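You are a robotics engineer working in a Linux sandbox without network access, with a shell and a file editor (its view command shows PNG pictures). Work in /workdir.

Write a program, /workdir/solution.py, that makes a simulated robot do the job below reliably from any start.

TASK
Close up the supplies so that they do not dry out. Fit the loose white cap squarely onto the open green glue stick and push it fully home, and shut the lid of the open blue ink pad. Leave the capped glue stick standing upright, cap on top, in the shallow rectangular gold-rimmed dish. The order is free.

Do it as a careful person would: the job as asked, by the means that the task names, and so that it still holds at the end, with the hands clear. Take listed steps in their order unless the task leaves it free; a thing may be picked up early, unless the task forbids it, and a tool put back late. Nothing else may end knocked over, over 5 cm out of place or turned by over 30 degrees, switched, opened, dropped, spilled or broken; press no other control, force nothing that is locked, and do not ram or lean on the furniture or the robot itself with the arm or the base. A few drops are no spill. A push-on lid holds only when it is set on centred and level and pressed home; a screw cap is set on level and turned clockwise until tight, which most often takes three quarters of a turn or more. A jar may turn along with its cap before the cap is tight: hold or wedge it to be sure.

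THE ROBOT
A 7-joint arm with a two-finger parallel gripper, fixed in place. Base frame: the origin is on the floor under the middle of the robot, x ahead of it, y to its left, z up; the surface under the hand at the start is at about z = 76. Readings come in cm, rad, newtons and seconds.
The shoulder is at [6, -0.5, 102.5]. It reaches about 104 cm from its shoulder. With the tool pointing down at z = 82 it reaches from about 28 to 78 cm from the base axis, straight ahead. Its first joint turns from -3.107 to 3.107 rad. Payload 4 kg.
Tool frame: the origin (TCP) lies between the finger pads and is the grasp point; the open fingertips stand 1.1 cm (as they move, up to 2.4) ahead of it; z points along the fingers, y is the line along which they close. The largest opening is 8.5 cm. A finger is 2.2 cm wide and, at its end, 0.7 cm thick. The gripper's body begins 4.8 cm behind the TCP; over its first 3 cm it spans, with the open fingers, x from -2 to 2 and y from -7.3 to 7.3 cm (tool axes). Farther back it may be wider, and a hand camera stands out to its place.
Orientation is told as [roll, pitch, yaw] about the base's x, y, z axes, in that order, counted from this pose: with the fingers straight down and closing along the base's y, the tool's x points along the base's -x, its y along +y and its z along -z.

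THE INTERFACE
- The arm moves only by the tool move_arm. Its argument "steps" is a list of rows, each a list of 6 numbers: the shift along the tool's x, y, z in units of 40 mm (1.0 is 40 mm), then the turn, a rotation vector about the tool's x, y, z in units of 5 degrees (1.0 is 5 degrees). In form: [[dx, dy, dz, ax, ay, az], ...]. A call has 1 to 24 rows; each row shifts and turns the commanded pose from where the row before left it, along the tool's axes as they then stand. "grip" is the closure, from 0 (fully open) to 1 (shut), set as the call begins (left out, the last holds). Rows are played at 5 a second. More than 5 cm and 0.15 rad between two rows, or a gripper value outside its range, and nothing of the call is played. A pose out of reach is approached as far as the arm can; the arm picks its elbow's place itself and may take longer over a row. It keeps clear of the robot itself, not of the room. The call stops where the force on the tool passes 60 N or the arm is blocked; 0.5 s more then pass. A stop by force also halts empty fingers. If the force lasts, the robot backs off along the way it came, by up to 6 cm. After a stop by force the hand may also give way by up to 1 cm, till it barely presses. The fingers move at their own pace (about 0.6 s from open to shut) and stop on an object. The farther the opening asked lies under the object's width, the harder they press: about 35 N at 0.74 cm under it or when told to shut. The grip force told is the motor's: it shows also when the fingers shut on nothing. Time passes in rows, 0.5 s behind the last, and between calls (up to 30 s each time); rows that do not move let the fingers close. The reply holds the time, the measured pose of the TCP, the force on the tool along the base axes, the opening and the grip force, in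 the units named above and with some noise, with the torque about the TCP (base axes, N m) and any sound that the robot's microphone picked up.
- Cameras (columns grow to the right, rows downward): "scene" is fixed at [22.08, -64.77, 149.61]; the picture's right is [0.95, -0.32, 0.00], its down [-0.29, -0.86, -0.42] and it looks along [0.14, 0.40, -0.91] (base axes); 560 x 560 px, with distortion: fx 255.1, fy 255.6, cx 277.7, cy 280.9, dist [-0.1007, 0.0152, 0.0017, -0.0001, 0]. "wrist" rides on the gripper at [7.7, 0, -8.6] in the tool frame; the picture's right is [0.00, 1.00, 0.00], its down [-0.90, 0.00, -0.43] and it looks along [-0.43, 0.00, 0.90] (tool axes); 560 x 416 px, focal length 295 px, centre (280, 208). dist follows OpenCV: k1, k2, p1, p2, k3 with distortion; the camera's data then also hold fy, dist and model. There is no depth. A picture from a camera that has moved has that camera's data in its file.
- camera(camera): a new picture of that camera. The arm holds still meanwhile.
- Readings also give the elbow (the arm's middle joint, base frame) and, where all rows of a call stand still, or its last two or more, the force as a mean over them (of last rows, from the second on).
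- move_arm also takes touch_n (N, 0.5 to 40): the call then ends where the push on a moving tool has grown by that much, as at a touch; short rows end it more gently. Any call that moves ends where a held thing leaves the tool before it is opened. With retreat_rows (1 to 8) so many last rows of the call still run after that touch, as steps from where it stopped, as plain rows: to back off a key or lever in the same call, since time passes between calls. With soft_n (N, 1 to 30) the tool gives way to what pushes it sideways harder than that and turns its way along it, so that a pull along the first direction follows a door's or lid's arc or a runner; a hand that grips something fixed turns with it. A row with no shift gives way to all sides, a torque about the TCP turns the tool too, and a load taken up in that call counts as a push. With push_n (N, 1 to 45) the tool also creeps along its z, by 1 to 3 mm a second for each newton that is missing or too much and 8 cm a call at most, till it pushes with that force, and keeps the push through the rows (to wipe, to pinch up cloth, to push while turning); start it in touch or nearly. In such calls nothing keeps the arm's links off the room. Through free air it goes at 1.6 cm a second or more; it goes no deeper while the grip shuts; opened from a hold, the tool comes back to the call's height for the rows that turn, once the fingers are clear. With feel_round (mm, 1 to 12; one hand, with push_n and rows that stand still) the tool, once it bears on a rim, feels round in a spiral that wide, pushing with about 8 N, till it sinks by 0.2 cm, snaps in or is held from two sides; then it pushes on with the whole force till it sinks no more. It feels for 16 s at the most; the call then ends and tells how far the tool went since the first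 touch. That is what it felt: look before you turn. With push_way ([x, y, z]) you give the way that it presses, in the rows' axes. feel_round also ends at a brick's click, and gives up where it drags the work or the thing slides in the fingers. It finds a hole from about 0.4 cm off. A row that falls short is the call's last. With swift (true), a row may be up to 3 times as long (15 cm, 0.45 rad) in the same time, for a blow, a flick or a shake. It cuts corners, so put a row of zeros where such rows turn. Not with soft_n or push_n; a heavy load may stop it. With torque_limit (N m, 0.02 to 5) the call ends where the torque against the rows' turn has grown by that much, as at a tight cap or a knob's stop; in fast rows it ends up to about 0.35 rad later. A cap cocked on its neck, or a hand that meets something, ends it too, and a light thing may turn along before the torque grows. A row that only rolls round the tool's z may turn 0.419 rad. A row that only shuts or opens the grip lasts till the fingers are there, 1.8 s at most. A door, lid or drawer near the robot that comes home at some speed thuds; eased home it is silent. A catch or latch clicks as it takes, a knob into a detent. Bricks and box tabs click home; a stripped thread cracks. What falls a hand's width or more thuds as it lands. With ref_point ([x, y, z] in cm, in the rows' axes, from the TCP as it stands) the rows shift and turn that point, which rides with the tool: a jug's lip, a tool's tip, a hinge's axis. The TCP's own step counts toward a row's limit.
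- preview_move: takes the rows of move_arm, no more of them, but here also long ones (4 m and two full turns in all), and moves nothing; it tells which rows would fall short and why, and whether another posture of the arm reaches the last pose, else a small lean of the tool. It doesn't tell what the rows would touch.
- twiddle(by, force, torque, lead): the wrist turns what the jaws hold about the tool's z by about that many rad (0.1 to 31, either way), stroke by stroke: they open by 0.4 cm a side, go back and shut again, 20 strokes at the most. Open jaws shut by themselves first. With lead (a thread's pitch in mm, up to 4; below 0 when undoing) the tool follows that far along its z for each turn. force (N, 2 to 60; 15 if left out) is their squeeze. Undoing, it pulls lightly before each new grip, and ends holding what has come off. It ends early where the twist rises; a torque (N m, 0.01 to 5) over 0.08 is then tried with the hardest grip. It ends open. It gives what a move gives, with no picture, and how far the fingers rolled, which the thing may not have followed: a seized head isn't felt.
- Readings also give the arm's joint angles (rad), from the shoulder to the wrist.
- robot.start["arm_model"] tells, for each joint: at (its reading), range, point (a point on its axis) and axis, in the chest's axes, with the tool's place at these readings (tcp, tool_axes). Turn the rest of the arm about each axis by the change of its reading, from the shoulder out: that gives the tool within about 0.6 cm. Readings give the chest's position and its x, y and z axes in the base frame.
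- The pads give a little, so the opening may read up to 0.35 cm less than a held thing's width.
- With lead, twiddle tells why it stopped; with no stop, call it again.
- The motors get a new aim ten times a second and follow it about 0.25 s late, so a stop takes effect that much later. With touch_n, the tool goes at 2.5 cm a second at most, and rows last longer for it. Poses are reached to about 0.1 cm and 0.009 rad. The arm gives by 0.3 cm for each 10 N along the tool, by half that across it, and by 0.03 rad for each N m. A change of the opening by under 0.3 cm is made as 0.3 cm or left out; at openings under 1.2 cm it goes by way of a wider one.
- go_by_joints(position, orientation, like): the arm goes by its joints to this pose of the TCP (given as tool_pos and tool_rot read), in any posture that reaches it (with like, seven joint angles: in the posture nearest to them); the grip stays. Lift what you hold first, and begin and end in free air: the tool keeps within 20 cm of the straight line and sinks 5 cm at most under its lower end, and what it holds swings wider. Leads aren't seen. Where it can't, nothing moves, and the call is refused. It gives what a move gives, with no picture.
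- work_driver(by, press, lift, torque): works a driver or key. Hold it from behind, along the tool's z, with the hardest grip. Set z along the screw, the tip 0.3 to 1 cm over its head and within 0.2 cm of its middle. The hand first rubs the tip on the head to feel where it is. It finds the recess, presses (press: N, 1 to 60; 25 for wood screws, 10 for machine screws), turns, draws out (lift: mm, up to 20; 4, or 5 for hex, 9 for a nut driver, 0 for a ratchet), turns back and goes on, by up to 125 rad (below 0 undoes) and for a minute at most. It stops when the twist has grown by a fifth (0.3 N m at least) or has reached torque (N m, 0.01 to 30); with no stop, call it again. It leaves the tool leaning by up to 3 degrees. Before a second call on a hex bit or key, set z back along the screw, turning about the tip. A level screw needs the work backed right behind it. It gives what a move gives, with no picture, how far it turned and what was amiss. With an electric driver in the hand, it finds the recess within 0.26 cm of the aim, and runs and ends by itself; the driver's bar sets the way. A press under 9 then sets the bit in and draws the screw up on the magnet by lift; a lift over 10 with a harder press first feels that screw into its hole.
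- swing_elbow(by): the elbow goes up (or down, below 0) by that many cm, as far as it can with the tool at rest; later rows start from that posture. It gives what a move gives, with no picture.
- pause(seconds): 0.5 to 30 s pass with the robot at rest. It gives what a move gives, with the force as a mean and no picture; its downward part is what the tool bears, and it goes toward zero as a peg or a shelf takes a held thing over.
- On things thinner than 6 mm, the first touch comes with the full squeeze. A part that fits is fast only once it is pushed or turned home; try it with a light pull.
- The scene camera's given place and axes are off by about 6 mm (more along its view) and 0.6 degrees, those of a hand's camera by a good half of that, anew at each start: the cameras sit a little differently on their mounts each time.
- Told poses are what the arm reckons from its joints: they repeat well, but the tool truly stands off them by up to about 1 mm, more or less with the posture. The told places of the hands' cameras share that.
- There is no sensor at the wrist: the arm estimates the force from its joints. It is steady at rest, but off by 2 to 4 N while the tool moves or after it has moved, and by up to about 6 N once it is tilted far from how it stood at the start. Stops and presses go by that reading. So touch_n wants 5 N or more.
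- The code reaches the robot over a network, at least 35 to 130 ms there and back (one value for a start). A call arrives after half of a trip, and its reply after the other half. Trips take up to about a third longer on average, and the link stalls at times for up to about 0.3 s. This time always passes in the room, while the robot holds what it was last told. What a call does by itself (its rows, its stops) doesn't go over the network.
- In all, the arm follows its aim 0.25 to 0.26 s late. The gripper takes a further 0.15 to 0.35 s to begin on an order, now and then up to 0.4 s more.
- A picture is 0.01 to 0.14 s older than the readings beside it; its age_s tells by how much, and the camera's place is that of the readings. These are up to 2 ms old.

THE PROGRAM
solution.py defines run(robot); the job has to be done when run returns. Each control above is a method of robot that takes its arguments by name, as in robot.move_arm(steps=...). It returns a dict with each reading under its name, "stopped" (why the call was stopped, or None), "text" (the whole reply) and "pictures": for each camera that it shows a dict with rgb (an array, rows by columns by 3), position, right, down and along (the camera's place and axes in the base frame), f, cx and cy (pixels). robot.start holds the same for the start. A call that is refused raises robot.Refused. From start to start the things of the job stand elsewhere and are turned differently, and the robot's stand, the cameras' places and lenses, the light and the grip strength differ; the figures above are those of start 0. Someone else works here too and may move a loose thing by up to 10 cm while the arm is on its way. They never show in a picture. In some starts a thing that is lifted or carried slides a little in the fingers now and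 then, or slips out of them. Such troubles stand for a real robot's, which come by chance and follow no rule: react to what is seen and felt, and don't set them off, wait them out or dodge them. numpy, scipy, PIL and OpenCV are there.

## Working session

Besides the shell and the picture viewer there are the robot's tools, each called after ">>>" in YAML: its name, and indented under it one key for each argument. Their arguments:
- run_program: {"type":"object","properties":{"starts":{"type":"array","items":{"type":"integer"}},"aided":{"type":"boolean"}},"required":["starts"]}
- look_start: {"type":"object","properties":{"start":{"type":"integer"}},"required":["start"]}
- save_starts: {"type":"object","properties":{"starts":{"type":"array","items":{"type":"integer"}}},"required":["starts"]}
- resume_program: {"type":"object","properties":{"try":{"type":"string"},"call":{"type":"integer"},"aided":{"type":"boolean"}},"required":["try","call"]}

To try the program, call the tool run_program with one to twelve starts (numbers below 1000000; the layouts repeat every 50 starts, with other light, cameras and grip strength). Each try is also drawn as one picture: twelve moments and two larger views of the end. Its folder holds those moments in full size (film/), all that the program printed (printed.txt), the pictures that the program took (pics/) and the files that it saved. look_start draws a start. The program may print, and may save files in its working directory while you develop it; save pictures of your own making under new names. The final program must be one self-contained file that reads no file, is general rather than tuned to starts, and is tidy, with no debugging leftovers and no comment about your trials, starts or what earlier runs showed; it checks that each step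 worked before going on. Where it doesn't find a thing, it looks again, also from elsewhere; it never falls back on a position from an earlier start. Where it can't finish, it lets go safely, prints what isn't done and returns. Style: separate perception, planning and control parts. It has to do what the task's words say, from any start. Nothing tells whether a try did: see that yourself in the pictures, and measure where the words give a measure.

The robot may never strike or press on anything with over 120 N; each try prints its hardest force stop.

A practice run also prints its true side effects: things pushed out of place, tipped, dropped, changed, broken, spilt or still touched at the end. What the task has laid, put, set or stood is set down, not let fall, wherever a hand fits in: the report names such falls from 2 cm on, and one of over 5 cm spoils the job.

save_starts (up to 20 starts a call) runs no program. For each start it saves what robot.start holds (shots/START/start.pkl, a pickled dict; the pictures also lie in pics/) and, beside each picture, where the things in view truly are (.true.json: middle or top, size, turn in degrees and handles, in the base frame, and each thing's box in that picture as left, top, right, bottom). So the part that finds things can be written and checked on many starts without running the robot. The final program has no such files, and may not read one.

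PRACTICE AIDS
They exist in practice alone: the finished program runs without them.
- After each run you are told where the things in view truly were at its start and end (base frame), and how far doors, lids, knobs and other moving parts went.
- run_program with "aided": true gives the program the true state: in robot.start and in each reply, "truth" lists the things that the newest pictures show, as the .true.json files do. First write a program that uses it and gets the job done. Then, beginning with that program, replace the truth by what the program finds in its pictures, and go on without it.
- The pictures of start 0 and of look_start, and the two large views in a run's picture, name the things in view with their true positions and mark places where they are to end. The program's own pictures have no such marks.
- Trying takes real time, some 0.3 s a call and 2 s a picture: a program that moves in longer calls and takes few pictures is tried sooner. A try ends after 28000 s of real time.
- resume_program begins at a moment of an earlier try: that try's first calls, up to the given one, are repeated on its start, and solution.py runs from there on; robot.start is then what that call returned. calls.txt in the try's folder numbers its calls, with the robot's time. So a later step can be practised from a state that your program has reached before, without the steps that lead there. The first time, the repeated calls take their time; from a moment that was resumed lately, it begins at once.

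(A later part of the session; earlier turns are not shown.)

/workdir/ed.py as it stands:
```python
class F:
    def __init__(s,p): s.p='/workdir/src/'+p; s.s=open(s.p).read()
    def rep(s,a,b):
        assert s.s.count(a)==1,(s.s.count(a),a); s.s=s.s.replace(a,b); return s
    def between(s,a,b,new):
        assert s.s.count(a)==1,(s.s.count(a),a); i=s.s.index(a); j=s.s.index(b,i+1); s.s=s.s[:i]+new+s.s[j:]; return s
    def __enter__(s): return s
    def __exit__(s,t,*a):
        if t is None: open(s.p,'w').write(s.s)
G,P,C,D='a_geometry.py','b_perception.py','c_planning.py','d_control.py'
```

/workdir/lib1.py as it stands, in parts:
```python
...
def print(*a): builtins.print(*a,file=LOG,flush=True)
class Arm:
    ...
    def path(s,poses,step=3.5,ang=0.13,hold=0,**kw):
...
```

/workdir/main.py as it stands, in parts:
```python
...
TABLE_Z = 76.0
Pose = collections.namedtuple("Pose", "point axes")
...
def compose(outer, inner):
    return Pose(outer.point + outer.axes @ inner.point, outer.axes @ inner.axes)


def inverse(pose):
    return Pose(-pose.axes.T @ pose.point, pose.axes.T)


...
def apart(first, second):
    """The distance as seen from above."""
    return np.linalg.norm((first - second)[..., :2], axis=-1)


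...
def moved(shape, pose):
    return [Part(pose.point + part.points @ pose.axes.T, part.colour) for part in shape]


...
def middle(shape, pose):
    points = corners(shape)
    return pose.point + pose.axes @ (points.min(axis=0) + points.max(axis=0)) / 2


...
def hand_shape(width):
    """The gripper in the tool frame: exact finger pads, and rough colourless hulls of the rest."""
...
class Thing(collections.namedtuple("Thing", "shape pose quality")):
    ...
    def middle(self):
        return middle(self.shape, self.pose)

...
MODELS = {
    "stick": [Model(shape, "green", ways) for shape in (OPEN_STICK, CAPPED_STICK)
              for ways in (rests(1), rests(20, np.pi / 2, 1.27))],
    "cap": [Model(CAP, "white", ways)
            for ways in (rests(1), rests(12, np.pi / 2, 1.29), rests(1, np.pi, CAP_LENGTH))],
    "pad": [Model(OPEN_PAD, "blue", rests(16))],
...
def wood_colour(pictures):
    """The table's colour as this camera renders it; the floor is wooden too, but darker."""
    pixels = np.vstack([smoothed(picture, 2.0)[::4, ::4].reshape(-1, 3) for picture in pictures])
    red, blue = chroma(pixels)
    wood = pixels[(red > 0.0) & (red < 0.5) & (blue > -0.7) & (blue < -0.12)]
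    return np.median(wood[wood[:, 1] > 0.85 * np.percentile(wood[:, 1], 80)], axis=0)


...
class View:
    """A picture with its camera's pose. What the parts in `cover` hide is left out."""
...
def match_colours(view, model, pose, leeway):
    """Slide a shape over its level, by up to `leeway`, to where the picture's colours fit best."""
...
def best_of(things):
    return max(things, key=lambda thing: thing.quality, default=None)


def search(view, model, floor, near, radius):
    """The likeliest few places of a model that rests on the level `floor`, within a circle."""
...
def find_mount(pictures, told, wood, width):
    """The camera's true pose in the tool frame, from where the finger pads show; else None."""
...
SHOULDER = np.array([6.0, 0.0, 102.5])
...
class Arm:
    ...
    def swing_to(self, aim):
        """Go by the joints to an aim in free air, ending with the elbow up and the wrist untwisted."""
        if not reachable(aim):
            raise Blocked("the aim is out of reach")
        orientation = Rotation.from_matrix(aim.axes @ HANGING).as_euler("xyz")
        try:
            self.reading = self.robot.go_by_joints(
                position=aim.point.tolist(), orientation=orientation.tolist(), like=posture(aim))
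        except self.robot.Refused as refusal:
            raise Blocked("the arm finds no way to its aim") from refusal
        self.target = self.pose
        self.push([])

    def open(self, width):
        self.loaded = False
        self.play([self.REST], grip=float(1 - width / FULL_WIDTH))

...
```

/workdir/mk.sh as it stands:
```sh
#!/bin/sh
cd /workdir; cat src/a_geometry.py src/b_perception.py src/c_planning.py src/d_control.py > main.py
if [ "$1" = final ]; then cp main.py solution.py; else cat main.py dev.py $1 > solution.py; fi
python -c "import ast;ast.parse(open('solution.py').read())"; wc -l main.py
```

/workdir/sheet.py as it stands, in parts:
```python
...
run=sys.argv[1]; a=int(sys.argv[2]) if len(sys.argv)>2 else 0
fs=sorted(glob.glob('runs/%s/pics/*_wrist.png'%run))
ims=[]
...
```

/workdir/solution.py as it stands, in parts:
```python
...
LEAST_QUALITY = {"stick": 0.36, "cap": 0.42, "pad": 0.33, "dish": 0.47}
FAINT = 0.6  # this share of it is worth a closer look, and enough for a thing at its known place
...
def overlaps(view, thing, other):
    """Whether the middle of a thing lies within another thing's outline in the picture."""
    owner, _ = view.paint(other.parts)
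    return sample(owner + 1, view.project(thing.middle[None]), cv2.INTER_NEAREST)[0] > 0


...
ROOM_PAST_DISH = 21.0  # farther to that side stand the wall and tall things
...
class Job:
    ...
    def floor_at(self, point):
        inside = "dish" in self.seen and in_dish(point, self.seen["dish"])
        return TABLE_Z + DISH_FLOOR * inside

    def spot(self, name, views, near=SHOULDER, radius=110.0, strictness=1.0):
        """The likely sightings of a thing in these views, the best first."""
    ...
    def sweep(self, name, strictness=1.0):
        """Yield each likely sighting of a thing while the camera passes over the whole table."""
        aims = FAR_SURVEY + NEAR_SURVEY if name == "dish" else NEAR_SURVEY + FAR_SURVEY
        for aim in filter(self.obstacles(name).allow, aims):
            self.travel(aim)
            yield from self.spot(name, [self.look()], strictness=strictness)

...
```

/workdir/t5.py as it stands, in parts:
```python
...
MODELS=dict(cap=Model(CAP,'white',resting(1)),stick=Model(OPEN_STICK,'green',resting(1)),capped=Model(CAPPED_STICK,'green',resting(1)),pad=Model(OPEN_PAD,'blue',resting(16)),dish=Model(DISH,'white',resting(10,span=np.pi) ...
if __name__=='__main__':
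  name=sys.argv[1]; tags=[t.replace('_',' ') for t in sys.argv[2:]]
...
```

View /workdir/v/sheet.png

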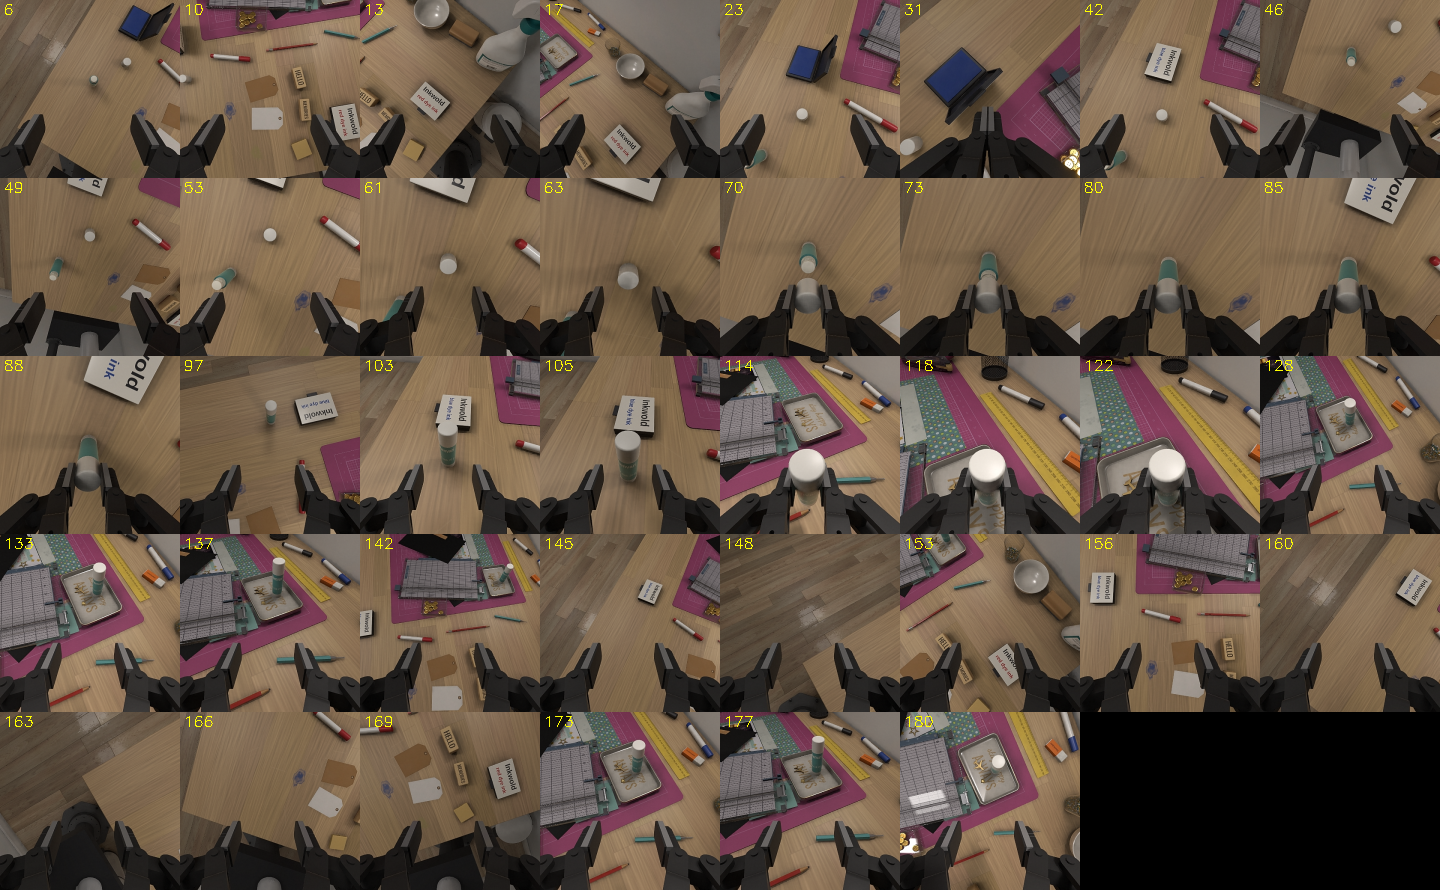

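```bash
cd /workdir; cat > off.py <<'EOF'
import glob,json,os,sys,cv2,numpy as np
from main import *
TOLD=None
def load(f):
    j=json.load(open(f.replace('.png','.json'))); j['rgb']=cv2.imread(f)[...,::-1].copy()
    return j, Pose(np.array(j['position']),np.column_stack([j['right'],j['down'],j['along']]))
def run_views(run):
    fs=sorted(glob.glob('runs/%s/pics/*_wrist.png'%run))
    sh=pickle.load(open('runs/031_start204/shots.pkl','rb'))[0] if False else None
    return fs
import pickle
S=pickle.load(open('runs/031_start204/shots.pkl','rb'))[0]
p=S['picture']; TOLD=compose(inverse(Pose(*S['tool'])),Pose(np.array(p['position']),np.column_stack([p['right'],p['down'],p['along']])))
def setup(run):
    fs=sorted(glob.glob('runs/%s/pics/*_wrist.png'%run))
    pics=[load(f)[0] for f in fs[1:4]]
    wood=wood_colour(pics); mount=find_mount(pics,TOLD,wood,8.52)
    def view(f,width=5.6):
        pic,cam=load(f); tool=compose(cam,inverse(TOLD))
        return View(pic,compose(tool,mount),wood,moved(hand_shape(width),tool))
    return fs,view,wood
if __name__=='__main__':
    fs,view,wood=setup('033_start228'); print(wood)
    near=np.array([85.7,-35.9,77])
    for f in fs:
        n=int(os.path.basename(f)[:3])
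        if n in (17,114,128,133,137,142,173,177,180):
            v=view(f); out=[]
            for t in search(v,MODELS['dish'][0],TABLE_Z,near,17.0):
                out.append((round(t.quality,2),round(match_colours(v,MODELS['dish'][0],t.pose,.05).quality,2),t.middle.round(1).tolist()))
            print(n,out)
            if n==133: cv2.imwrite('v/w.png',np.hstack([cv2.imread(f),cv2.cvtColor(np.uint8(255*v.colours['white']),cv2.COLOR_GRAY2BGR)]))
EOF
OMP_NUM_THREADS=1 timeout 300 python -u off.py
```

```text
[142.43709  117.91037   91.236755]
17 [(np.float64(0.67), 0.72, [85.4, -35.7, 78.0]), (np.float64(0.28), 0.47, [86.4, -20.8, 78.0]), (np.float64(0.11), 0.25, [99.3, -26.8, 78.0])]
114 [(np.float64(0.51), 0.73, [85.5, -35.8, 78.0]), (np.float64(0.15), 0.35, [85.3, -21.1, 78.0]), (np.float64(0.16), 0.3, [97.8, -25.4, 78.0]), (np.float64(0.04), 0.17, [67.9, -31.6, 78.0])]
128 [(np.float64(0.63), 0.72, [85.6, -35.7, 78.0]), (np.float64(0.16), 0.35, [84.2, -20.3, 78.0]), (np.float64(0.17), 0.33, [100.2, -26.2, 78.0])]
133 [(np.float64(0.43), 0.7, [85.5, -35.8, 78.0]), (np.float64(0.17), 0.37, [84.2, -20.5, 78.0]), (np.float64(0.18), 0.34, [99.6, -25.3, 78.0])]
137 [(np.float64(0.41), 0.59, [85.5, -35.8, 78.0]), (np.float64(0.14), 0.35, [85.9, -21.0, 78.0]), (np.float64(0.16), 0.3, [97.7, -25.5, 78.0]), (np.float64(0.06), 0.22, [92.4, -38.4, 78.0])]
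142 [(np.float64(0.53), 0.63, [85.1, -35.6, 78.0]), (np.float64(0.19), 0.36, [86.1, -21.5, 78.0]), (np.float64(0.16), 0.34, [100.3, -25.5, 78.0])]
173 [(np.float64(0.46), 0.7, [85.5, -35.8, 78.0]), (np.float64(0.17), 0.37, [84.2, -20.6, 78.0]), (np.float64(0.13), 0.31, [100.3, -26.4, 78.0])]
177 [(np.float64(0.37), 0.6, [85.5, -35.8, 78.0]), (np.float64(0.13), 0.35, [85.9, -21.0, 78.0]), (np.float64(0.13), 0.29, [98.1, -25.8, 78.0]), (np.float64(0.14), 0.25, [105.9, -29.9, 78.0])]
180 [(np.float64(0.65), 0.8, [85.5, -35.7, 78.0]), (np.float64(0.17), 0.37, [84.3, -19.7, 78.0]), (np.float64(0.17), 0.35, [93.6, -20.5, 78.0])]
```

View /workdir/v/w.png

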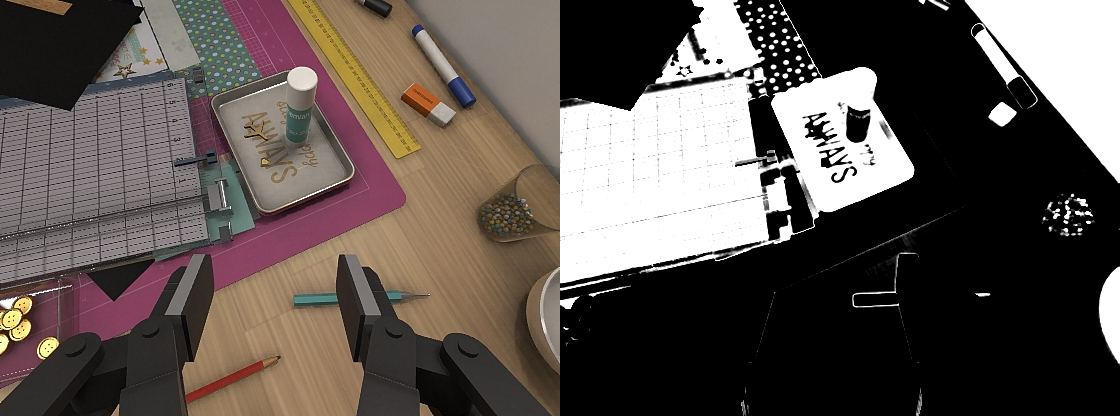

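```bash
cd /workdir; cat > off2.py <<'EOF'
from off import *
import multiprocessing as mp
def one(run):
    fs,view,wood=setup(run)
    M=MODELS['dish'][0]
    last=search(view(fs[-1]),M,TABLE_Z,SHOULDER,110.); b=best_of(last); true=b.middle
    tq=[];fq=[]
    for i,f in list(enumerate(fs))[1:8]+list(enumerate(fs))[-5:]:
        i=i if i<8 else i-len(fs)
        v=view(f,8.52 if i>0 else 2.6 if i in(-5,-4,-3) else 5.6)
        for t in search(v,M,TABLE_Z,SHOULDER,110.):
            (tq if apart(t.middle,true)<2.5 else fq).append((round(float(t.quality),2),i,t.middle[:2].round().tolist()))
    return run,[(q,i) for q,i,_ in tq if i not in(-4,-3)],max(fq,default=None)
if __name__=='__main__':
    runs=[os.path.basename(d) for d in sorted(glob.glob('runs/030_*')+glob.glob('runs/032_*')+glob.glob('runs/033_*'))]
    with mp.Pool(2) as P:
        R=P.map(one,runs)
    for key,name in ((lambda i:0<i<8,'survey best'),(lambda i:i==-5,'held'),(lambda i:i==-2,'stick look'),(lambda i:i==-1,'final')):
        print(name,sorted(max([q for q,i in t if key(i)],default=0) for _,t,_ in R)[:12])
    print('false',sorted(((f,r) for r,_,f in R if f),reverse=True)[:6])
EOF
OMP_NUM_THREADS=1 timeout 570 python -u off2.py
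```

```text
survey best [0.51, 0.6, 0.61, 0.63, 0.64, 0.64, 0.65, 0.65, 0.65, 0.66, 0.66, 0.66]
held [0, 0, 0.43, 0.43, 0.45, 0.48, 0.49, 0.51, 0.52, 0.52, 0.53, 0.54]
stick look [0.37, 0.58, 0.59, 0.6, 0.61, 0.61, 0.61, 0.61, 0.61, 0.61, 0.61, 0.62]
final [0.5, 0.54, 0.54, 0.56, 0.56, 0.56, 0.57, 0.57, 0.57, 0.57, 0.57, 0.58]
false [((0.37, 5, [88.0, -2.0]), '033_start228'), ((0.35, 7, [88.0, -2.0]), '032_start219'), ((0.35, 7, [88.0, -2.0]), '030_start209'), ((0.34, 7, [88.0, -2.0]), '033_start226'), ((0.34, 5, [88.0, -2.0]), '030_start208'), ((0.32, 7, [88.0, -2.0]), '032_start217')]
```

```bash
cd /workdir; cp solution.py good_033.py; cat > e.py <<'EOF'
from ed import *
with F(D) as f:
    f.between('    def spot(self','    def sweep(', '''    def spot(self, name, views, near=SHOULDER, radius=110.0, strictness=1.0):
        """The likely sightings of a thing in these views, the best first. The stick may hide
        part of the dish, so a faint sighting of that will do at its known place."""
        def clear_enough(thing):
            unmoved = dish and apart(thing.middle, dish.middle) < 1.5
            return thing.quality > (FAINT if unmoved else strictness) * LEAST_QUALITY[name]

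        floor = self.floor_at(near) if name in ("stick", "cap") else TABLE_Z
        stick = self.seen.get("stick") if name == "cap" else None
        dish = self.seen.get("dish") if name == "dish" else None
        found = [thing for view, model in itertools.product(views, MODELS[name])
                 for thing in search(view, model, floor, near, radius)
                 if clear_enough(thing)
                 and (thing.middle - SHOULDER) @ self.wallward < ROOM_PAST_DISH
                 and not (stick and overlaps(view, thing, stick))]
        return sorted(found, key=lambda thing: -thing.quality)

''')
EOF
python e.py; ./mk.sh final; diff good_033.py solution.py
```

```text
1631 main.py
1186c1186,1191
<         """The likely sightings of a thing in these views, the best first."""
---
>         """The likely sightings of a thing in these views, the best first. The stick may hide
>         part of the dish, so a faint sighting of that will do at its known place."""
>         def clear_enough(thing):
>             unmoved = dish and apart(thing.middle, dish.middle) < 1.5
>             return thing.quality > (FAINT if unmoved else strictness) * LEAST_QUALITY[name]
> 
1188a1194
>         dish = self.seen.get("dish") if name == "dish" else None
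1191c1197
<                  if thing.quality > strictness * LEAST_QUALITY[name]
---
>                  if clear_enough(thing)
```

>>> run_program:
  starts: [236,237,238,239,240,241,242,243,244,245,246,247]

```text
start 236: the program ran to its end; ended at 243 s after 108 calls; force stops 0; side effects: none; picture: runs/034_start236/film.png
truly, at the start (base frame, cm): glue stick middle [51.3, -12.7, 80.1], turned 179.0 degrees; blue ink pad lid middle [64.6, -41.5, 80.5], turned to 110.1 degrees (shut 0.0, open 150.0); gold-rimmed dish middle [35.2, -85.9, 77.1], turned 135.0 degrees; white chipboard tag middle [26.9, -35.4, 76.1], turned 126.0 degrees; brown chipboard tag middle [33.9, -42.4, 76.1], turned 142.0 degrees; memories stamp middle [19.1, -44.5, 77.5], turned 130.0 degrees; hello stamp middle [26.2, -51.6, 77.5], turned 139.0 degrees; crepe glue eraser middle [12.7, -33.9, 76.5], turned 147.0 degrees; red marker cap middle [44.2, -47.0, 76.8], turned 121.0 degrees; red marker middle [48.8, -44.4, 76.8], turned 121.0 degrees; glue stick cap middle [55.9, -30.4, 77.3], turned 135.0 degrees; pencil middle [33.9, -59.4, 76.4], turned -137.0 degrees; red ink pad lid middle [6.5, -48.7, 77.6], turned to -0.0 degrees (shut 0.0, open 150.0)
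truly, at the end (base frame, cm): glue stick middle [33.9, -86.6, 80.8], turned 123.0 degrees; blue ink pad lid middle [68.8, -37.4, 77.6], turned to -0.0 degrees (shut 0.0, open 150.0); gold-rimmed dish middle [35.2, -85.9, 77.1], turned 135.0 degrees; ball-tipped scoring stylus middle [22.0, -72.9, 76.4], turned 23.0 degrees; glue stick cap middle [33.9, -86.6, 84.6], turned 95.0 degrees; pencil middle [33.9, -59.4, 76.4], turned -137.0 degrees; camper card middle [40.4, -75.2, 76.6], its own corners [[46.7, -74.7, 76.5], [41.7, -69.0, 76.7], [34.0, -75.7, 76.5], [39.0, -81.4, 76.4]], 100% lying open; card with little trees middle [40.2, -76.1, 76.5], its own corners [[46.5, -75.2, 76.4], [41.2, -69.8, 76.6], [33.9, -76.9, 76.3], [39.2, -82.4, 76.3]], 100% lying open; peach striped card middle [41.0, -76.6, 76.3], its own corners [[47.3, -75.6, 76.3], [41.8, -70.3, 76.6], [34.7, -77.5, 76.3], [40.1, -82.9, 76.3]], 100% lying open; gold diamond charm middle [35.8, -82.7, 76.8], turned 160.0 degrees; width stop middle [41.8, -80.4, 78.0], slid to 0.0 (shut 0.0, open 9.0); hello stamp middle [26.2, -51.6, 77.5], turned 139.0 degrees; black offcut middle [46.9, -69.0, 76.6], its own corners [[52.3, -67.5, 76.4], [43.8, -64.3, 76.3], [41.4, -70.4, 76.5], [50.0, -73.7, 76.5]], 100% lying open; gold aeroplane middle [38.0, -86.2, 76.8], turned 157.0 degrees; clear charm box middle [50.0, -59.1, 77.6], turned 123.0 degrees; gold button middle [51.1, -61.1, 76.8], turned -140.0 degrees
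truly, parts that move: blue ink pad lid turns from 0 (shut) to 150 (open) degrees: 110.1 at the start, -0 to 110.1 on the way, -0 at the end; red ink pad lid turns from 0 (shut) to 150 (open) degrees: -0 at the start, -0 to -0 on the way, -0 at the end; trimmer rail turns from 0 (shut) to 100 (open) degrees: -0 at the start, -0 to -0 on the way, -0 at the end; width stop slides from 0 (shut) to 90 (open) mm: 0 at the start, 0 to 0 on the way, 0 at the end
Done.

start 237: the program ran to its end; ended at 237 s after 108 calls; force stops 0; side effects: none; picture: runs/034_start237/film.png
truly, at the start (base frame, cm): glue stick middle [35.6, -27.6, 80.1], turned -5.0 degrees; blue ink pad lid middle [64.6, -41.5, 80.5], turned to 110.1 degrees (shut 0.0, open 150.0); gold-rimmed dish middle [35.2, -85.9, 77.1], turned 135.0 degrees; glue stick cap middle [55.9, -30.4, 77.3], turned 135.0 degrees
truly, at the end (base frame, cm): glue stick middle [33.8, -86.7, 80.8], turned -19.0 degrees; blue ink pad lid middle [68.8, -37.4, 77.6], turned to -0.0 degrees (shut 0.0, open 150.0); gold-rimmed dish middle [35.2, -85.9, 77.1], turned 135.0 degrees; ball-tipped scoring stylus middle [22.0, -72.9, 76.4], turned 23.0 degrees; glue stick cap middle [33.8, -86.7, 84.6], turned 110.0 degrees; pencil middle [33.9, -59.4, 76.4], turned -137.0 degrees; camper card middle [40.4, -75.2, 76.6], its own corners [[46.7, -74.7, 76.5], [41.7, -69.0, 76.7], [34.0, -75.7, 76.5], [39.0, -81.4, 76.4]], 100% lying open; card with little trees middle [40.2, -76.1, 76.5], its own corners [[46.5, -75.2, 76.4], [41.2, -69.8, 76.6], [33.9, -76.9, 76.3], [39.2, -82.4, 76.3]], 100% lying open; peach striped card middle [41.0, -76.6, 76.3], its own corners [[47.3, -75.6, 76.3],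 [41.8, -70.3, 76.6], [34.7, -77.5, 76.3], [40.1, -82.9, 76.3]], 100% lying open; gold diamond charm middle [35.8, -82.7, 76.8], turned 160.0 degrees; width stop middle [41.8, -80.4, 78.0], slid to 0.0 (shut 0.0, open 9.0); hello stamp middle [26.2, -51.6, 77.5], turned 139.0 degrees; black offcut middle [46.9, -69.0, 76.6], its own corners [[52.3, -67.5, 76.4], [43.8, -64.3, 76.3], [41.4, -70.4, 76.5], [50.0, -73.7, 76.5]], 100% lying open; gold aeroplane middle [38.0, -86.2, 76.8], turned 157.0 degrees; clear charm box middle [50.0, -59.1, 77.6], turned 123.0 degrees; gold button middle [50.0, -59.4, 76.8], turned -123.0 degrees
truly, parts that move: blue ink pad lid turns from 0 (shut) to 150 (open) degrees: 110.1 at the start, -0 to 110.1 on the way, -0 at the end; red ink pad lid turns from 0 (shut) to 150 (open) degrees: -0 at the start, -0 to -0 on the way, -0 at the end; width stop slides from 0 (shut) to 90 (open) mm: 0 at the start, 0 to 0 on the way, 0 at the end
Done.

start 238: the program ran to its end; ended at 239 s after 107 calls; force stops 0; side effects: none; picture: runs/034_start238/film.png
truly, at the start (base frame, cm): glue stick middle [34.5, -32.2, 80.1], turned 171.0 degrees; blue ink pad lid middle [64.6, -41.5, 80.5], turned to 110.1 degrees (shut 0.0, open 150.0); gold-rimmed dish middle [35.2, -85.9, 77.1], turned 135.0 degrees; glue stick cap middle [55.9, -30.4, 77.3], turned 135.0 degrees; white chipboard tag middle [26.9, -35.4, 76.1], turned 126.0 degrees; brown chipboard tag middle [33.9, -42.4, 76.1], turned 142.0 degrees; red marker middle [48.8, -44.4, 76.8], turned 121.0 degrees; red marker cap middle [44.2, -47.0, 76.8], turned 121.0 degrees
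truly, at the end (base frame, cm): glue stick middle [33.9, -86.7, 80.8], turned 148.0 degrees; blue ink pad lid middle [68.8, -37.4, 77.6], turned to -0.0 degrees (shut 0.0, open 150.0); gold-rimmed dish middle [35.2, -85.9, 77.1], turned 135.0 degrees; ball-tipped scoring stylus middle [22.0, -72.9, 76.4], turned 23.0 degrees; glue stick cap middle [33.9, -86.7, 84.6], turned 96.0 degrees; pencil middle [33.9, -59.4, 76.4], turned -137.0 degrees; camper card middle [40.4, -75.2, 76.6], its own corners [[46.7, -74.7, 76.5], [41.7, -69.0, 76.7], [34.0, -75.7, 76.5], [39.0, -81.4, 76.4]], 100% lying open; card with little trees middle [40.2, -76.1, 76.5], its own corners [[46.5, -75.2, 76.4], [41.2, -69.8, 76.6], [33.9, -76.9, 76.3], [39.2, -82.4, 76.3]], 100% lying open; peach striped card middle [41.0, -76.6, 76.3], its own corners [[47.3, -75.6, 76.3], [41.8, -70.3, 76.6], [34.7, -77.5, 76.3], [40.1, -82.9, 76.3]], 100% lying open; gold diamond charm middle [35.8, -82.7, 76.8], turned 160.0 degrees; width stop middle [41.8, -80.4, 78.0], slid to 0.0 (shut 0.0, open 9.0); black offcut middle [46.9, -69.0, 76.6], its own corners [[52.3, -67.5, 76.4], [43.8, -64.3, 76.3], [41.4, -70.4, 76.5], [50.0, -73.7, 76.5]], 100% lying open; hello stamp middle [26.2, -51.6, 77.5], turned 139.0 degrees; gold aeroplane middle [38.0, -86.2, 76.8], turned 157.0 degrees; clear charm box middle [50.0, -59.1, 77.6], turned 123.0 degrees; gold button middle [50.0, -59.4, 76.8], turned -123.0 degrees
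truly, parts that move: blue ink pad lid turns from 0 (shut) to 150 (open) degrees: 110.1 at the start, -0 to 110.1 on the way, -0 at the end; red ink pad lid turns from 0 (shut) to 150 (open) degrees: -0 at the start, -0 to -0 on the way, -0 at the end; trimmer rail turns from 0 (shut) to 100 (open) degrees: -0 at the start, -0 to -0 on the way, -0 at the end; width stop slides from 0 (shut) to 90 (open) mm: 0 at the start, 0 to 0 on the way, 0 at the end
Done.

start 239: the program ran to its end; ended at 243 s after 108 calls; force stops 0; side effects: none; picture: runs/034_start239/film.png
truly, at the start (base frame, cm): glue stick middle [34.6, 5.1, 80.1], turned 80.0 degrees; blue ink pad lid middle [75.0, 16.3, 80.5], turned to 110.1 degrees (shut 0.0, open 150.0); gold-rimmed dish middle [85.7, -35.8, 77.1], turned 180.0 degrees; memories stamp middle [45.0, -18.0, 77.5], turned 175.0 degrees; red ink pad lid middle [39.0, -29.9, 77.6], turned to -0.0 degrees (shut 0.0, open 150.0); red ink pad middle [39.0, -30.0, 76.7], turned -180.0 degrees; crepe glue eraser middle [33.0, -15.0, 76.5], turned -168.0 degrees; hello stamp middle [55.0, -18.0, 77.5], turned -176.0 degrees; spray cleaner trigger middle [28.6, -54.3, 98.5], turned to -0.0 degrees (shut 0.0, open 20.0); white chipboard tag middle [44.0, -6.0, 76.1], turned 171.0 degrees; brown chipboard tag middle [54.0, -6.0, 76.1], turned -173.0 degrees; daylight lamp switch rocker middle [36.0, -61.0, 106.3], turned to 7.0 degrees (shut -7.0, open 7.0); spray cleaner middle [32.0, -53.0, 89.5], turned 20.0 degrees; pencil middle [66.0, -18.0, 76.4], turned -92.0 degrees; top left embellishment cabinet drawer middle [12.6, -53.9, 108.5], slid to 0.0 (shut 0.0, open 12.5); ball-tipped scoring stylus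 middle [67.1, -36.0, 76.4], turned 68.0 degrees
truly, at the end (base frame, cm): glue stick middle [85.3, -37.2, 80.8], turned 60.0 degrees; blue ink pad lid middle [75.1, 22.1, 77.6], turned to -0.0 degrees (shut 0.0, open 150.0); gold-rimmed dish middle [85.7, -35.8, 77.1], turned 180.0 degrees; ball-tipped scoring stylus middle [67.1, -36.0, 76.4], turned 68.0 degrees; glue stick cap middle [85.3, -37.2, 84.6], turned 151.0 degrees; pencil middle [66.0, -18.0, 76.4], turned -92.0 degrees; camper card middle [81.7, -24.6, 76.6], its own corners [[85.8, -19.8, 76.5], [78.2, -19.3, 76.7], [77.6, -29.5, 76.5], [85.1, -30.0, 76.4]], 100% lying open; card with little trees middle [82.2, -25.4, 76.5], its own corners [[86.1, -20.3, 76.4], [78.5, -20.2, 76.6], [78.4, -30.4, 76.3], [86.0, -30.5, 76.3]], 100% lying open; peach striped card middle [83.1, -25.2, 76.3], its own corners [[86.8, -20.0, 76.3], [79.3, -20.1, 76.6], [79.4, -30.3, 76.3], [87.0, -30.2, 76.3]], 100% lying open; gold diamond charm middle [83.8, -33.1, 76.8], turned -155.0 degrees; width stop middle [86.4, -27.3, 78.0], slid to 0.0 (shut 0.0, open 9.0); hello stamp middle [55.0, -18.0, 77.5], turned -176.0 degrees; black offcut middle [81.9, -15.6, 76.6], its own corners [[84.7, -10.7, 76.4], [76.4, -14.5, 76.3], [79.1, -20.5, 76.5], [87.5, -16.7, 76.5]], 100% lying open; gold aeroplane middle [87.8, -34.1, 76.8], turned -158.0 degrees; gold button middle [74.8, -8.6, 76.8], turned -61.0 degrees; bead cup middle [68.0, -53.0, 79.3], turned -180.0 degrees
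truly, parts that move: blue ink pad lid turns from 0 (shut) to 150 (open) degrees: 110.1 at the start, -0 to 110.1 on the way, -0 at the end; red ink pad lid turns from 0 (shut) to 150 (open) degrees: -0 at the start, -0 to -0 on the way, -0 at the end; spray cleaner trigger turns from 0 (shut) to 20 (open) degrees: -0 at the start, -0 to -0 on the way, -0 at the end; daylight lamp switch rocker turns from -7 (shut) to 7 (open) degrees: 7 at the start, 7 to 7 on the way, 7 at the end; top left embellishment cabinet drawer slides from 0 (shut) to 125 (open) mm: 0 at the start, 0 to 0 on the way, 0 at the end; middle left embellishment cabinet drawer slides from 0 (shut) to 125 (open) mm: 0 at the start, 0 to 0 on the way, 0 at the end; bottom left embellishment cabinet drawer slides from 0 (shut) to 125 (open) mm: 0 at the start, 0 to 0 on the way, 0 at the end; middle middle embellishment cabinet drawer slides from 0 (shut) to 125 (open) mm: 0 at the start, 0 to 0 on the way, 0 at the end
Done.

start 240: the program ran to its end; ended at 240 s after 112 calls; force stops 0; side effects: none; picture: runs/034_start240/film.png
truly, at the start (base frame, cm): glue stick middle [28.5, -26.1, 80.1], turned -118.0 degrees; blue ink pad lid middle [64.6, -41.5, 80.5], turned to 110.1 degrees (shut 0.0, open 150.0); gold-rimmed dish middle [35.2, -85.9, 77.1], turned 135.0 degrees; spray cleaner trigger middle [-18.2, -58.6, 98.5], turned to -0.0 degrees (shut 0.0, open 20.0); crepe glue eraser middle [12.7, -33.9, 76.5], turned 147.0 degrees; red ink pad lid middle [6.5, -48.7, 77.6], turned to -0.0 degrees (shut 0.0, open 150.0); top left embellishment cabinet drawer middle [-29.2, -47.0, 108.5], slid to 0.0 (shut 0.0, open 12.5); red ink pad middle [6.4, -48.8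, 76.7], turned 135.0 degrees; memories stamp middle [19.1, -44.5, 77.5], turned 130.0 degrees; middle left embellishment cabinet drawer middle [-29.2, -47.0, 100.8], slid to 0.0 (shut 0.0, open 12.5); daylight lamp switch rocker middle [-17.6, -68.6, 106.3], turned to 7.0 degrees (shut -7.0, open 7.0); spray cleaner middle [-14.8, -60.1, 89.5], turned -25.0 degrees; bottom left embellishment cabinet drawer middle [-29.2, -47.0, 93.0], slid to 0.0 (shut 0.0, open 12.5); white chipboard tag middle [26.9, -35.4, 76.1], turned 126.0 degrees; hello stamp middle [26.2, -51.6, 77.5], turned 139.0 degrees; top middle embellishment cabinet drawer middle [-36.7, -39.5, 108.5], slid to 0.0 (shut 0.0, open 12.5)
truly, at the end (base frame, cm): glue stick middle [33.9, -86.5, 80.8], turned -139.0 degrees; blue ink pad lid middle [68.8, -37.4, 77.6], turned to -0.0 degrees (shut 0.0, open 150.0); gold-rimmed dish middle [35.2, -85.9, 77.1], turned 135.0 degrees; ball-tipped scoring stylus middle [22.0, -72.9, 76.4], turned 23.0 degrees; glue stick cap middle [33.9, -86.5, 84.6], turned 96.0 degrees; pencil middle [33.9, -59.4, 76.4], turned -137.0 degrees; camper card middle [40.4, -75.2, 76.6], its own corners [[46.7, -74.7, 76.5], [41.7, -69.0, 76.7], [34.0, -75.7, 76.5], [39.0, -81.4, 76.4]], 100% lying open; card with little trees middle [40.2, -76.1, 76.5], its own corners [[46.5, -75.2, 76.4], [41.2, -69.8, 76.6], [33.9, -76.9, 76.3], [39.2, -82.4, 76.3]], 100% lying open; peach striped card middle [41.0, -76.6, 76.3], its own corners [[47.3, -75.6, 76.3], [41.8, -70.3, 76.6], [34.7, -77.5, 76.3], [40.1, -82.9, 76.3]], 100% lying open; gold diamond charm middle [35.8, -82.7, 76.8], turned 160.0 degrees; width stop middle [41.8, -80.4, 78.0], slid to 0.0 (shut 0.0, open 9.0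); black offcut middle [46.9, -69.0, 76.6], its own corners [[52.3, -67.5, 76.4], [43.8, -64.3, 76.3], [41.4, -70.4, 76.5], [50.0, -73.7, 76.5]], 100% lying open; hello stamp middle [26.2, -51.6, 77.5], turned 139.0 degrees; gold aeroplane middle [38.0, -86.2, 76.8], turned 157.0 degrees; clear charm box middle [50.0, -59.1, 77.6], turned 123.0 degrees; gold button middle [50.0, -59.4, 76.8], turned -123.0 degrees
truly, parts that move: blue ink pad lid turns from 0 (shut) to 150 (open) degrees: 110.1 at the start, -0 to 110.1 on the way, -0 at the end; spray cleaner trigger turns from 0 (shut) to 20 (open) degrees: -0 at the start, -0 to -0 on the way, -0 at the end; red ink pad lid turns from 0 (shut) to 150 (open) degrees: -0 at the start, -0 to -0 on the way, -0 at the end; top left embellishment cabinet drawer slides from 0 (shut) to 125 (open) mm: 0 at the start, 0 to 0 on the way, 0 at the end; middle left embellishment cabinet drawer slides from 0 (shut) to 125 (open) mm: 0 at the start, 0 to 0 on the way, 0 at the end; daylight lamp switch rocker turns from -7 (shut) to 7 (open) degrees: 7 at the start, 7 to 7 on the way, 7 at the end; bottom left embellishment cabinet drawer slides from 0 (shut) to 125 (open) mm: 0 at the start, 0 to 0 on the way, 0 at the end; top middle embellishment cabinet drawer slides from 0 (shut) to 125 (open) mm: 0 at the start, 0 to 0 on the way, 0 at the end
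Done.

start 241: the program ran to its end; ended at 240 s after 111 calls; force stops 0; side effects: none; picture: runs/034_start241/film.png
truly, at the start (base frame, cm): glue stick middle [72.3, -29.2, 80.1], turned -67.0 degrees; blue ink pad lid middle [64.6, -41.5, 80.5], turned to 110.1 degrees (shut 0.0, open 150.0); gold-rimmed dish middle [35.2, -85.9, 77.1], turned 135.0 degrees
truly, at the end (base frame, cm): glue stick middle [33.7, -87.0, 80.8], turned -115.0 degrees; blue ink pad lid middle [68.8, -37.4, 77.6], turned to -0.0 degrees (shut 0.0, open 150.0); gold-rimmed dish middle [35.2, -85.9, 77.1], turned 135.0 degrees; ball-tipped scoring stylus middle [22.0, -72.9, 76.4], turned 23.0 degrees; glue stick cap middle [33.7, -87.0, 84.6], turned 94.0 degrees; pencil middle [33.9, -59.4, 76.4], turned -137.0 degrees; camper card middle [40.4, -75.2, 76.6], its own corners [[46.7, -74.7, 76.5], [41.7, -69.0, 76.7], [34.0, -75.7, 76.5], [39.0, -81.4, 76.4]], 100% lying open; card with little trees middle [40.2, -76.1, 76.5], its own corners [[46.5, -75.2, 76.4], [41.2, -69.8, 76.6], [33.9, -76.9, 76.3], [39.2, -82.4, 76.3]], 100% lying open; peach striped card middle [41.0, -76.6, 76.3], its own corners [[47.3, -75.6, 76.3], [41.8, -70.3, 76.6], [34.7, -77.5, 76.3], [40.1, -82.9, 76.3]], 100% lying open; gold diamond charm middle [35.8, -82.7, 76.8], turned 160.0 degrees; width stop middle [41.8, -80.4, 78.0], slid to 0.0 (shut 0.0, open 9.0); hello stamp middle [26.2, -51.6, 77.5], turned 139.0 degrees; black offcut middle [46.9, -69.0, 76.6], its own corners [[52.3, -67.5, 76.4], [43.8, -64.3, 76.3], [41.4, -70.4, 76.5], [50.0, -73.7, 76.5]], 100% lying open; gold aeroplane middle [38.0, -86.2, 76.8], turned 157.0 degrees; clear charm box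 middle [50.0, -59.1, 77.6], turned 123.0 degrees; gold button middle [50.0, -59.4, 76.8], turned -123.0 degrees
truly, parts that move: blue ink pad lid turns from 0 (shut) to 150 (open) degrees: 110.1 at the start, -0 to 110.1 on the way, -0 at the end; red ink pad lid turns from 0 (shut) to 150 (open) degrees: -0 at the start, -0 to -0 on the way, -0 at the end; trimmer rail turns from 0 (shut) to 100 (open) degrees: -0 at the start, -0 to -0 on the way, -0 at the end; width stop slides from 0 (shut) to 90 (open) mm: 0 at the start, 0 to 0 on the way, 0 at the end
Done.

start 242: the program ran to its end; ended at 235 s after 109 calls; force stops 0; side effects: none; picture: runs/034_start242/film.png
truly, at the start (base frame, cm): glue stick middle [55.8, -20.9, 80.1], turned 1.0 degrees; blue ink pad lid middle [64.6, -41.5, 80.5], turned to 110.1 degrees (shut 0.0, open 150.0); gold-rimmed dish middle [35.2, -85.9, 77.1], turned 135.0 degrees; red ink pad lid middle [6.5, -48.7, 77.6], turned to -0.0 degrees (shut 0.0, open 150.0); red ink pad middle [6.4, -48.8, 76.7], turned 135.0 degrees; memories stamp middle [19.1, -44.5, 77.5], turned 130.0 degrees; crepe glue eraser middle [12.7, -33.9, 76.5], turned 147.0 degrees; hello stamp middle [26.2, -51.6, 77.5], turned 139.0 degrees; spray cleaner middle [-14.8, -60.1, 89.5], turned -25.0 degrees; white chipboard tag middle [26.9, -35.4, 76.1], turned 126.0 degrees; brown chipboard tag middle [33.9, -42.4, 76.1], turned 142.0 degrees; middle left embellishment cabinet drawer middle [-29.2, -47.0, 100.8], slid to 0.0 (shut 0.0, open 12.5); felt wiping block middle [-6.4, -70.0, 77.4], turned 143.0 degrees; pencil middle [33.9, -59.4, 76.4], turned -137.0 degrees; top left embellishment cabinet drawer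 middle [-29.2, -47.0, 108.5], slid to 0.0 (shut 0.0, open 12.5); bottom left embellishment cabinet drawer middle [-29.2, -47.0, 93.0], slid to 0.0 (shut 0.0, open 12.5)
truly, at the end (base frame, cm): glue stick middle [33.9, -86.8, 80.8], turned -48.0 degrees; blue ink pad lid middle [68.8, -37.4, 77.6], turned to -0.0 degrees (shut 0.0, open 150.0); gold-rimmed dish middle [35.2, -85.9, 77.1], turned 135.0 degrees; ball-tipped scoring stylus middle [22.0, -72.9, 76.4], turned 23.0 degrees; glue stick cap middle [33.9, -86.8, 84.6], turned 109.0 degrees; pencil middle [33.9, -59.4, 76.4], turned -137.0 degrees; camper card middle [40.4, -75.2, 76.6], its own corners [[46.7, -74.7, 76.5], [41.7, -69.0, 76.7], [34.0, -75.7, 76.5], [39.0, -81.4, 76.4]], 100% lying open; card with little trees middle [40.2, -76.1, 76.5], its own corners [[46.5, -75.2, 76.4], [41.2, -69.8, 76.6], [33.9, -76.9, 76.3], [39.2, -82.4, 76.3]], 100% lying open; peach striped card middle [41.0, -76.6, 76.3], its own corners [[47.3, -75.6, 76.3], [41.8, -70.3, 76.6], [34.7, -77.5, 76.3], [40.1, -82.9, 76.3]], 100% lying open; gold diamond charm middle [35.8, -82.7, 76.8], turned 160.0 degrees; width stop middle [41.8, -80.4, 78.0], slid to 0.0 (shut 0.0, open 9.0); hello stamp middle [26.2, -51.6, 77.5], turned 139.0 degrees; black offcut middle [46.9, -69.0, 76.6], its own corners [[52.3, -67.5, 76.4], [43.8, -64.3, 76.3], [41.4, -70.4, 76.5], [50.0, -73.7, 76.5]], 100% lying open; gold aeroplane middle [38.0, -86.2, 76.8], turned 157.0 degrees; gold button middle [46.8, -59.0, 76.8], turned -106.0 degrees; clear charm box middle [50.0, -59.1, 77.6], turned 123.0 degrees
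truly, parts that move: blue ink pad lid turns from 0 (shut) to 150 (open) degrees: 110.1 at the start, -0 to 110.1 on the way, -0 at the end; red ink pad lid turns from 0 (shut) to 150 (open) degrees: -0 at the start, -0 to -0 on the way, -0 at the end; middle left embellishment cabinet drawer slides from 0 (shut) to 125 (open) mm: 0 at the start, 0 to 0 on the way, 0 at the end; top left embellishment cabinet drawer slides from 0 (shut) to 125 (open) mm: 0 at the start, 0 to 0 on the way, 0 at the end; bottom left embellishment cabinet drawer slides from 0 (shut) to 125 (open) mm: 0 at the start, 0 to 0 on the way, 0 at the end; trimmer rail turns from 0 (shut) to 100 (open) degrees: -0 at the start, -0 to -0 on the way, -0 at the end; width stop slides from 0 (shut) to 90 (open) mm: 0 at the start, 0 to 0 on the way, 0 at the end; swing-out ruler turns from 0 (shut) to 90 (open) degrees: 0 at the start, 0 to 0 on the way, 0 at the end
Done.

start 243: the program ran to its end; ended at 250 s after 113 calls; force stops 0; side effects: none; picture: runs/034_start243/film.png
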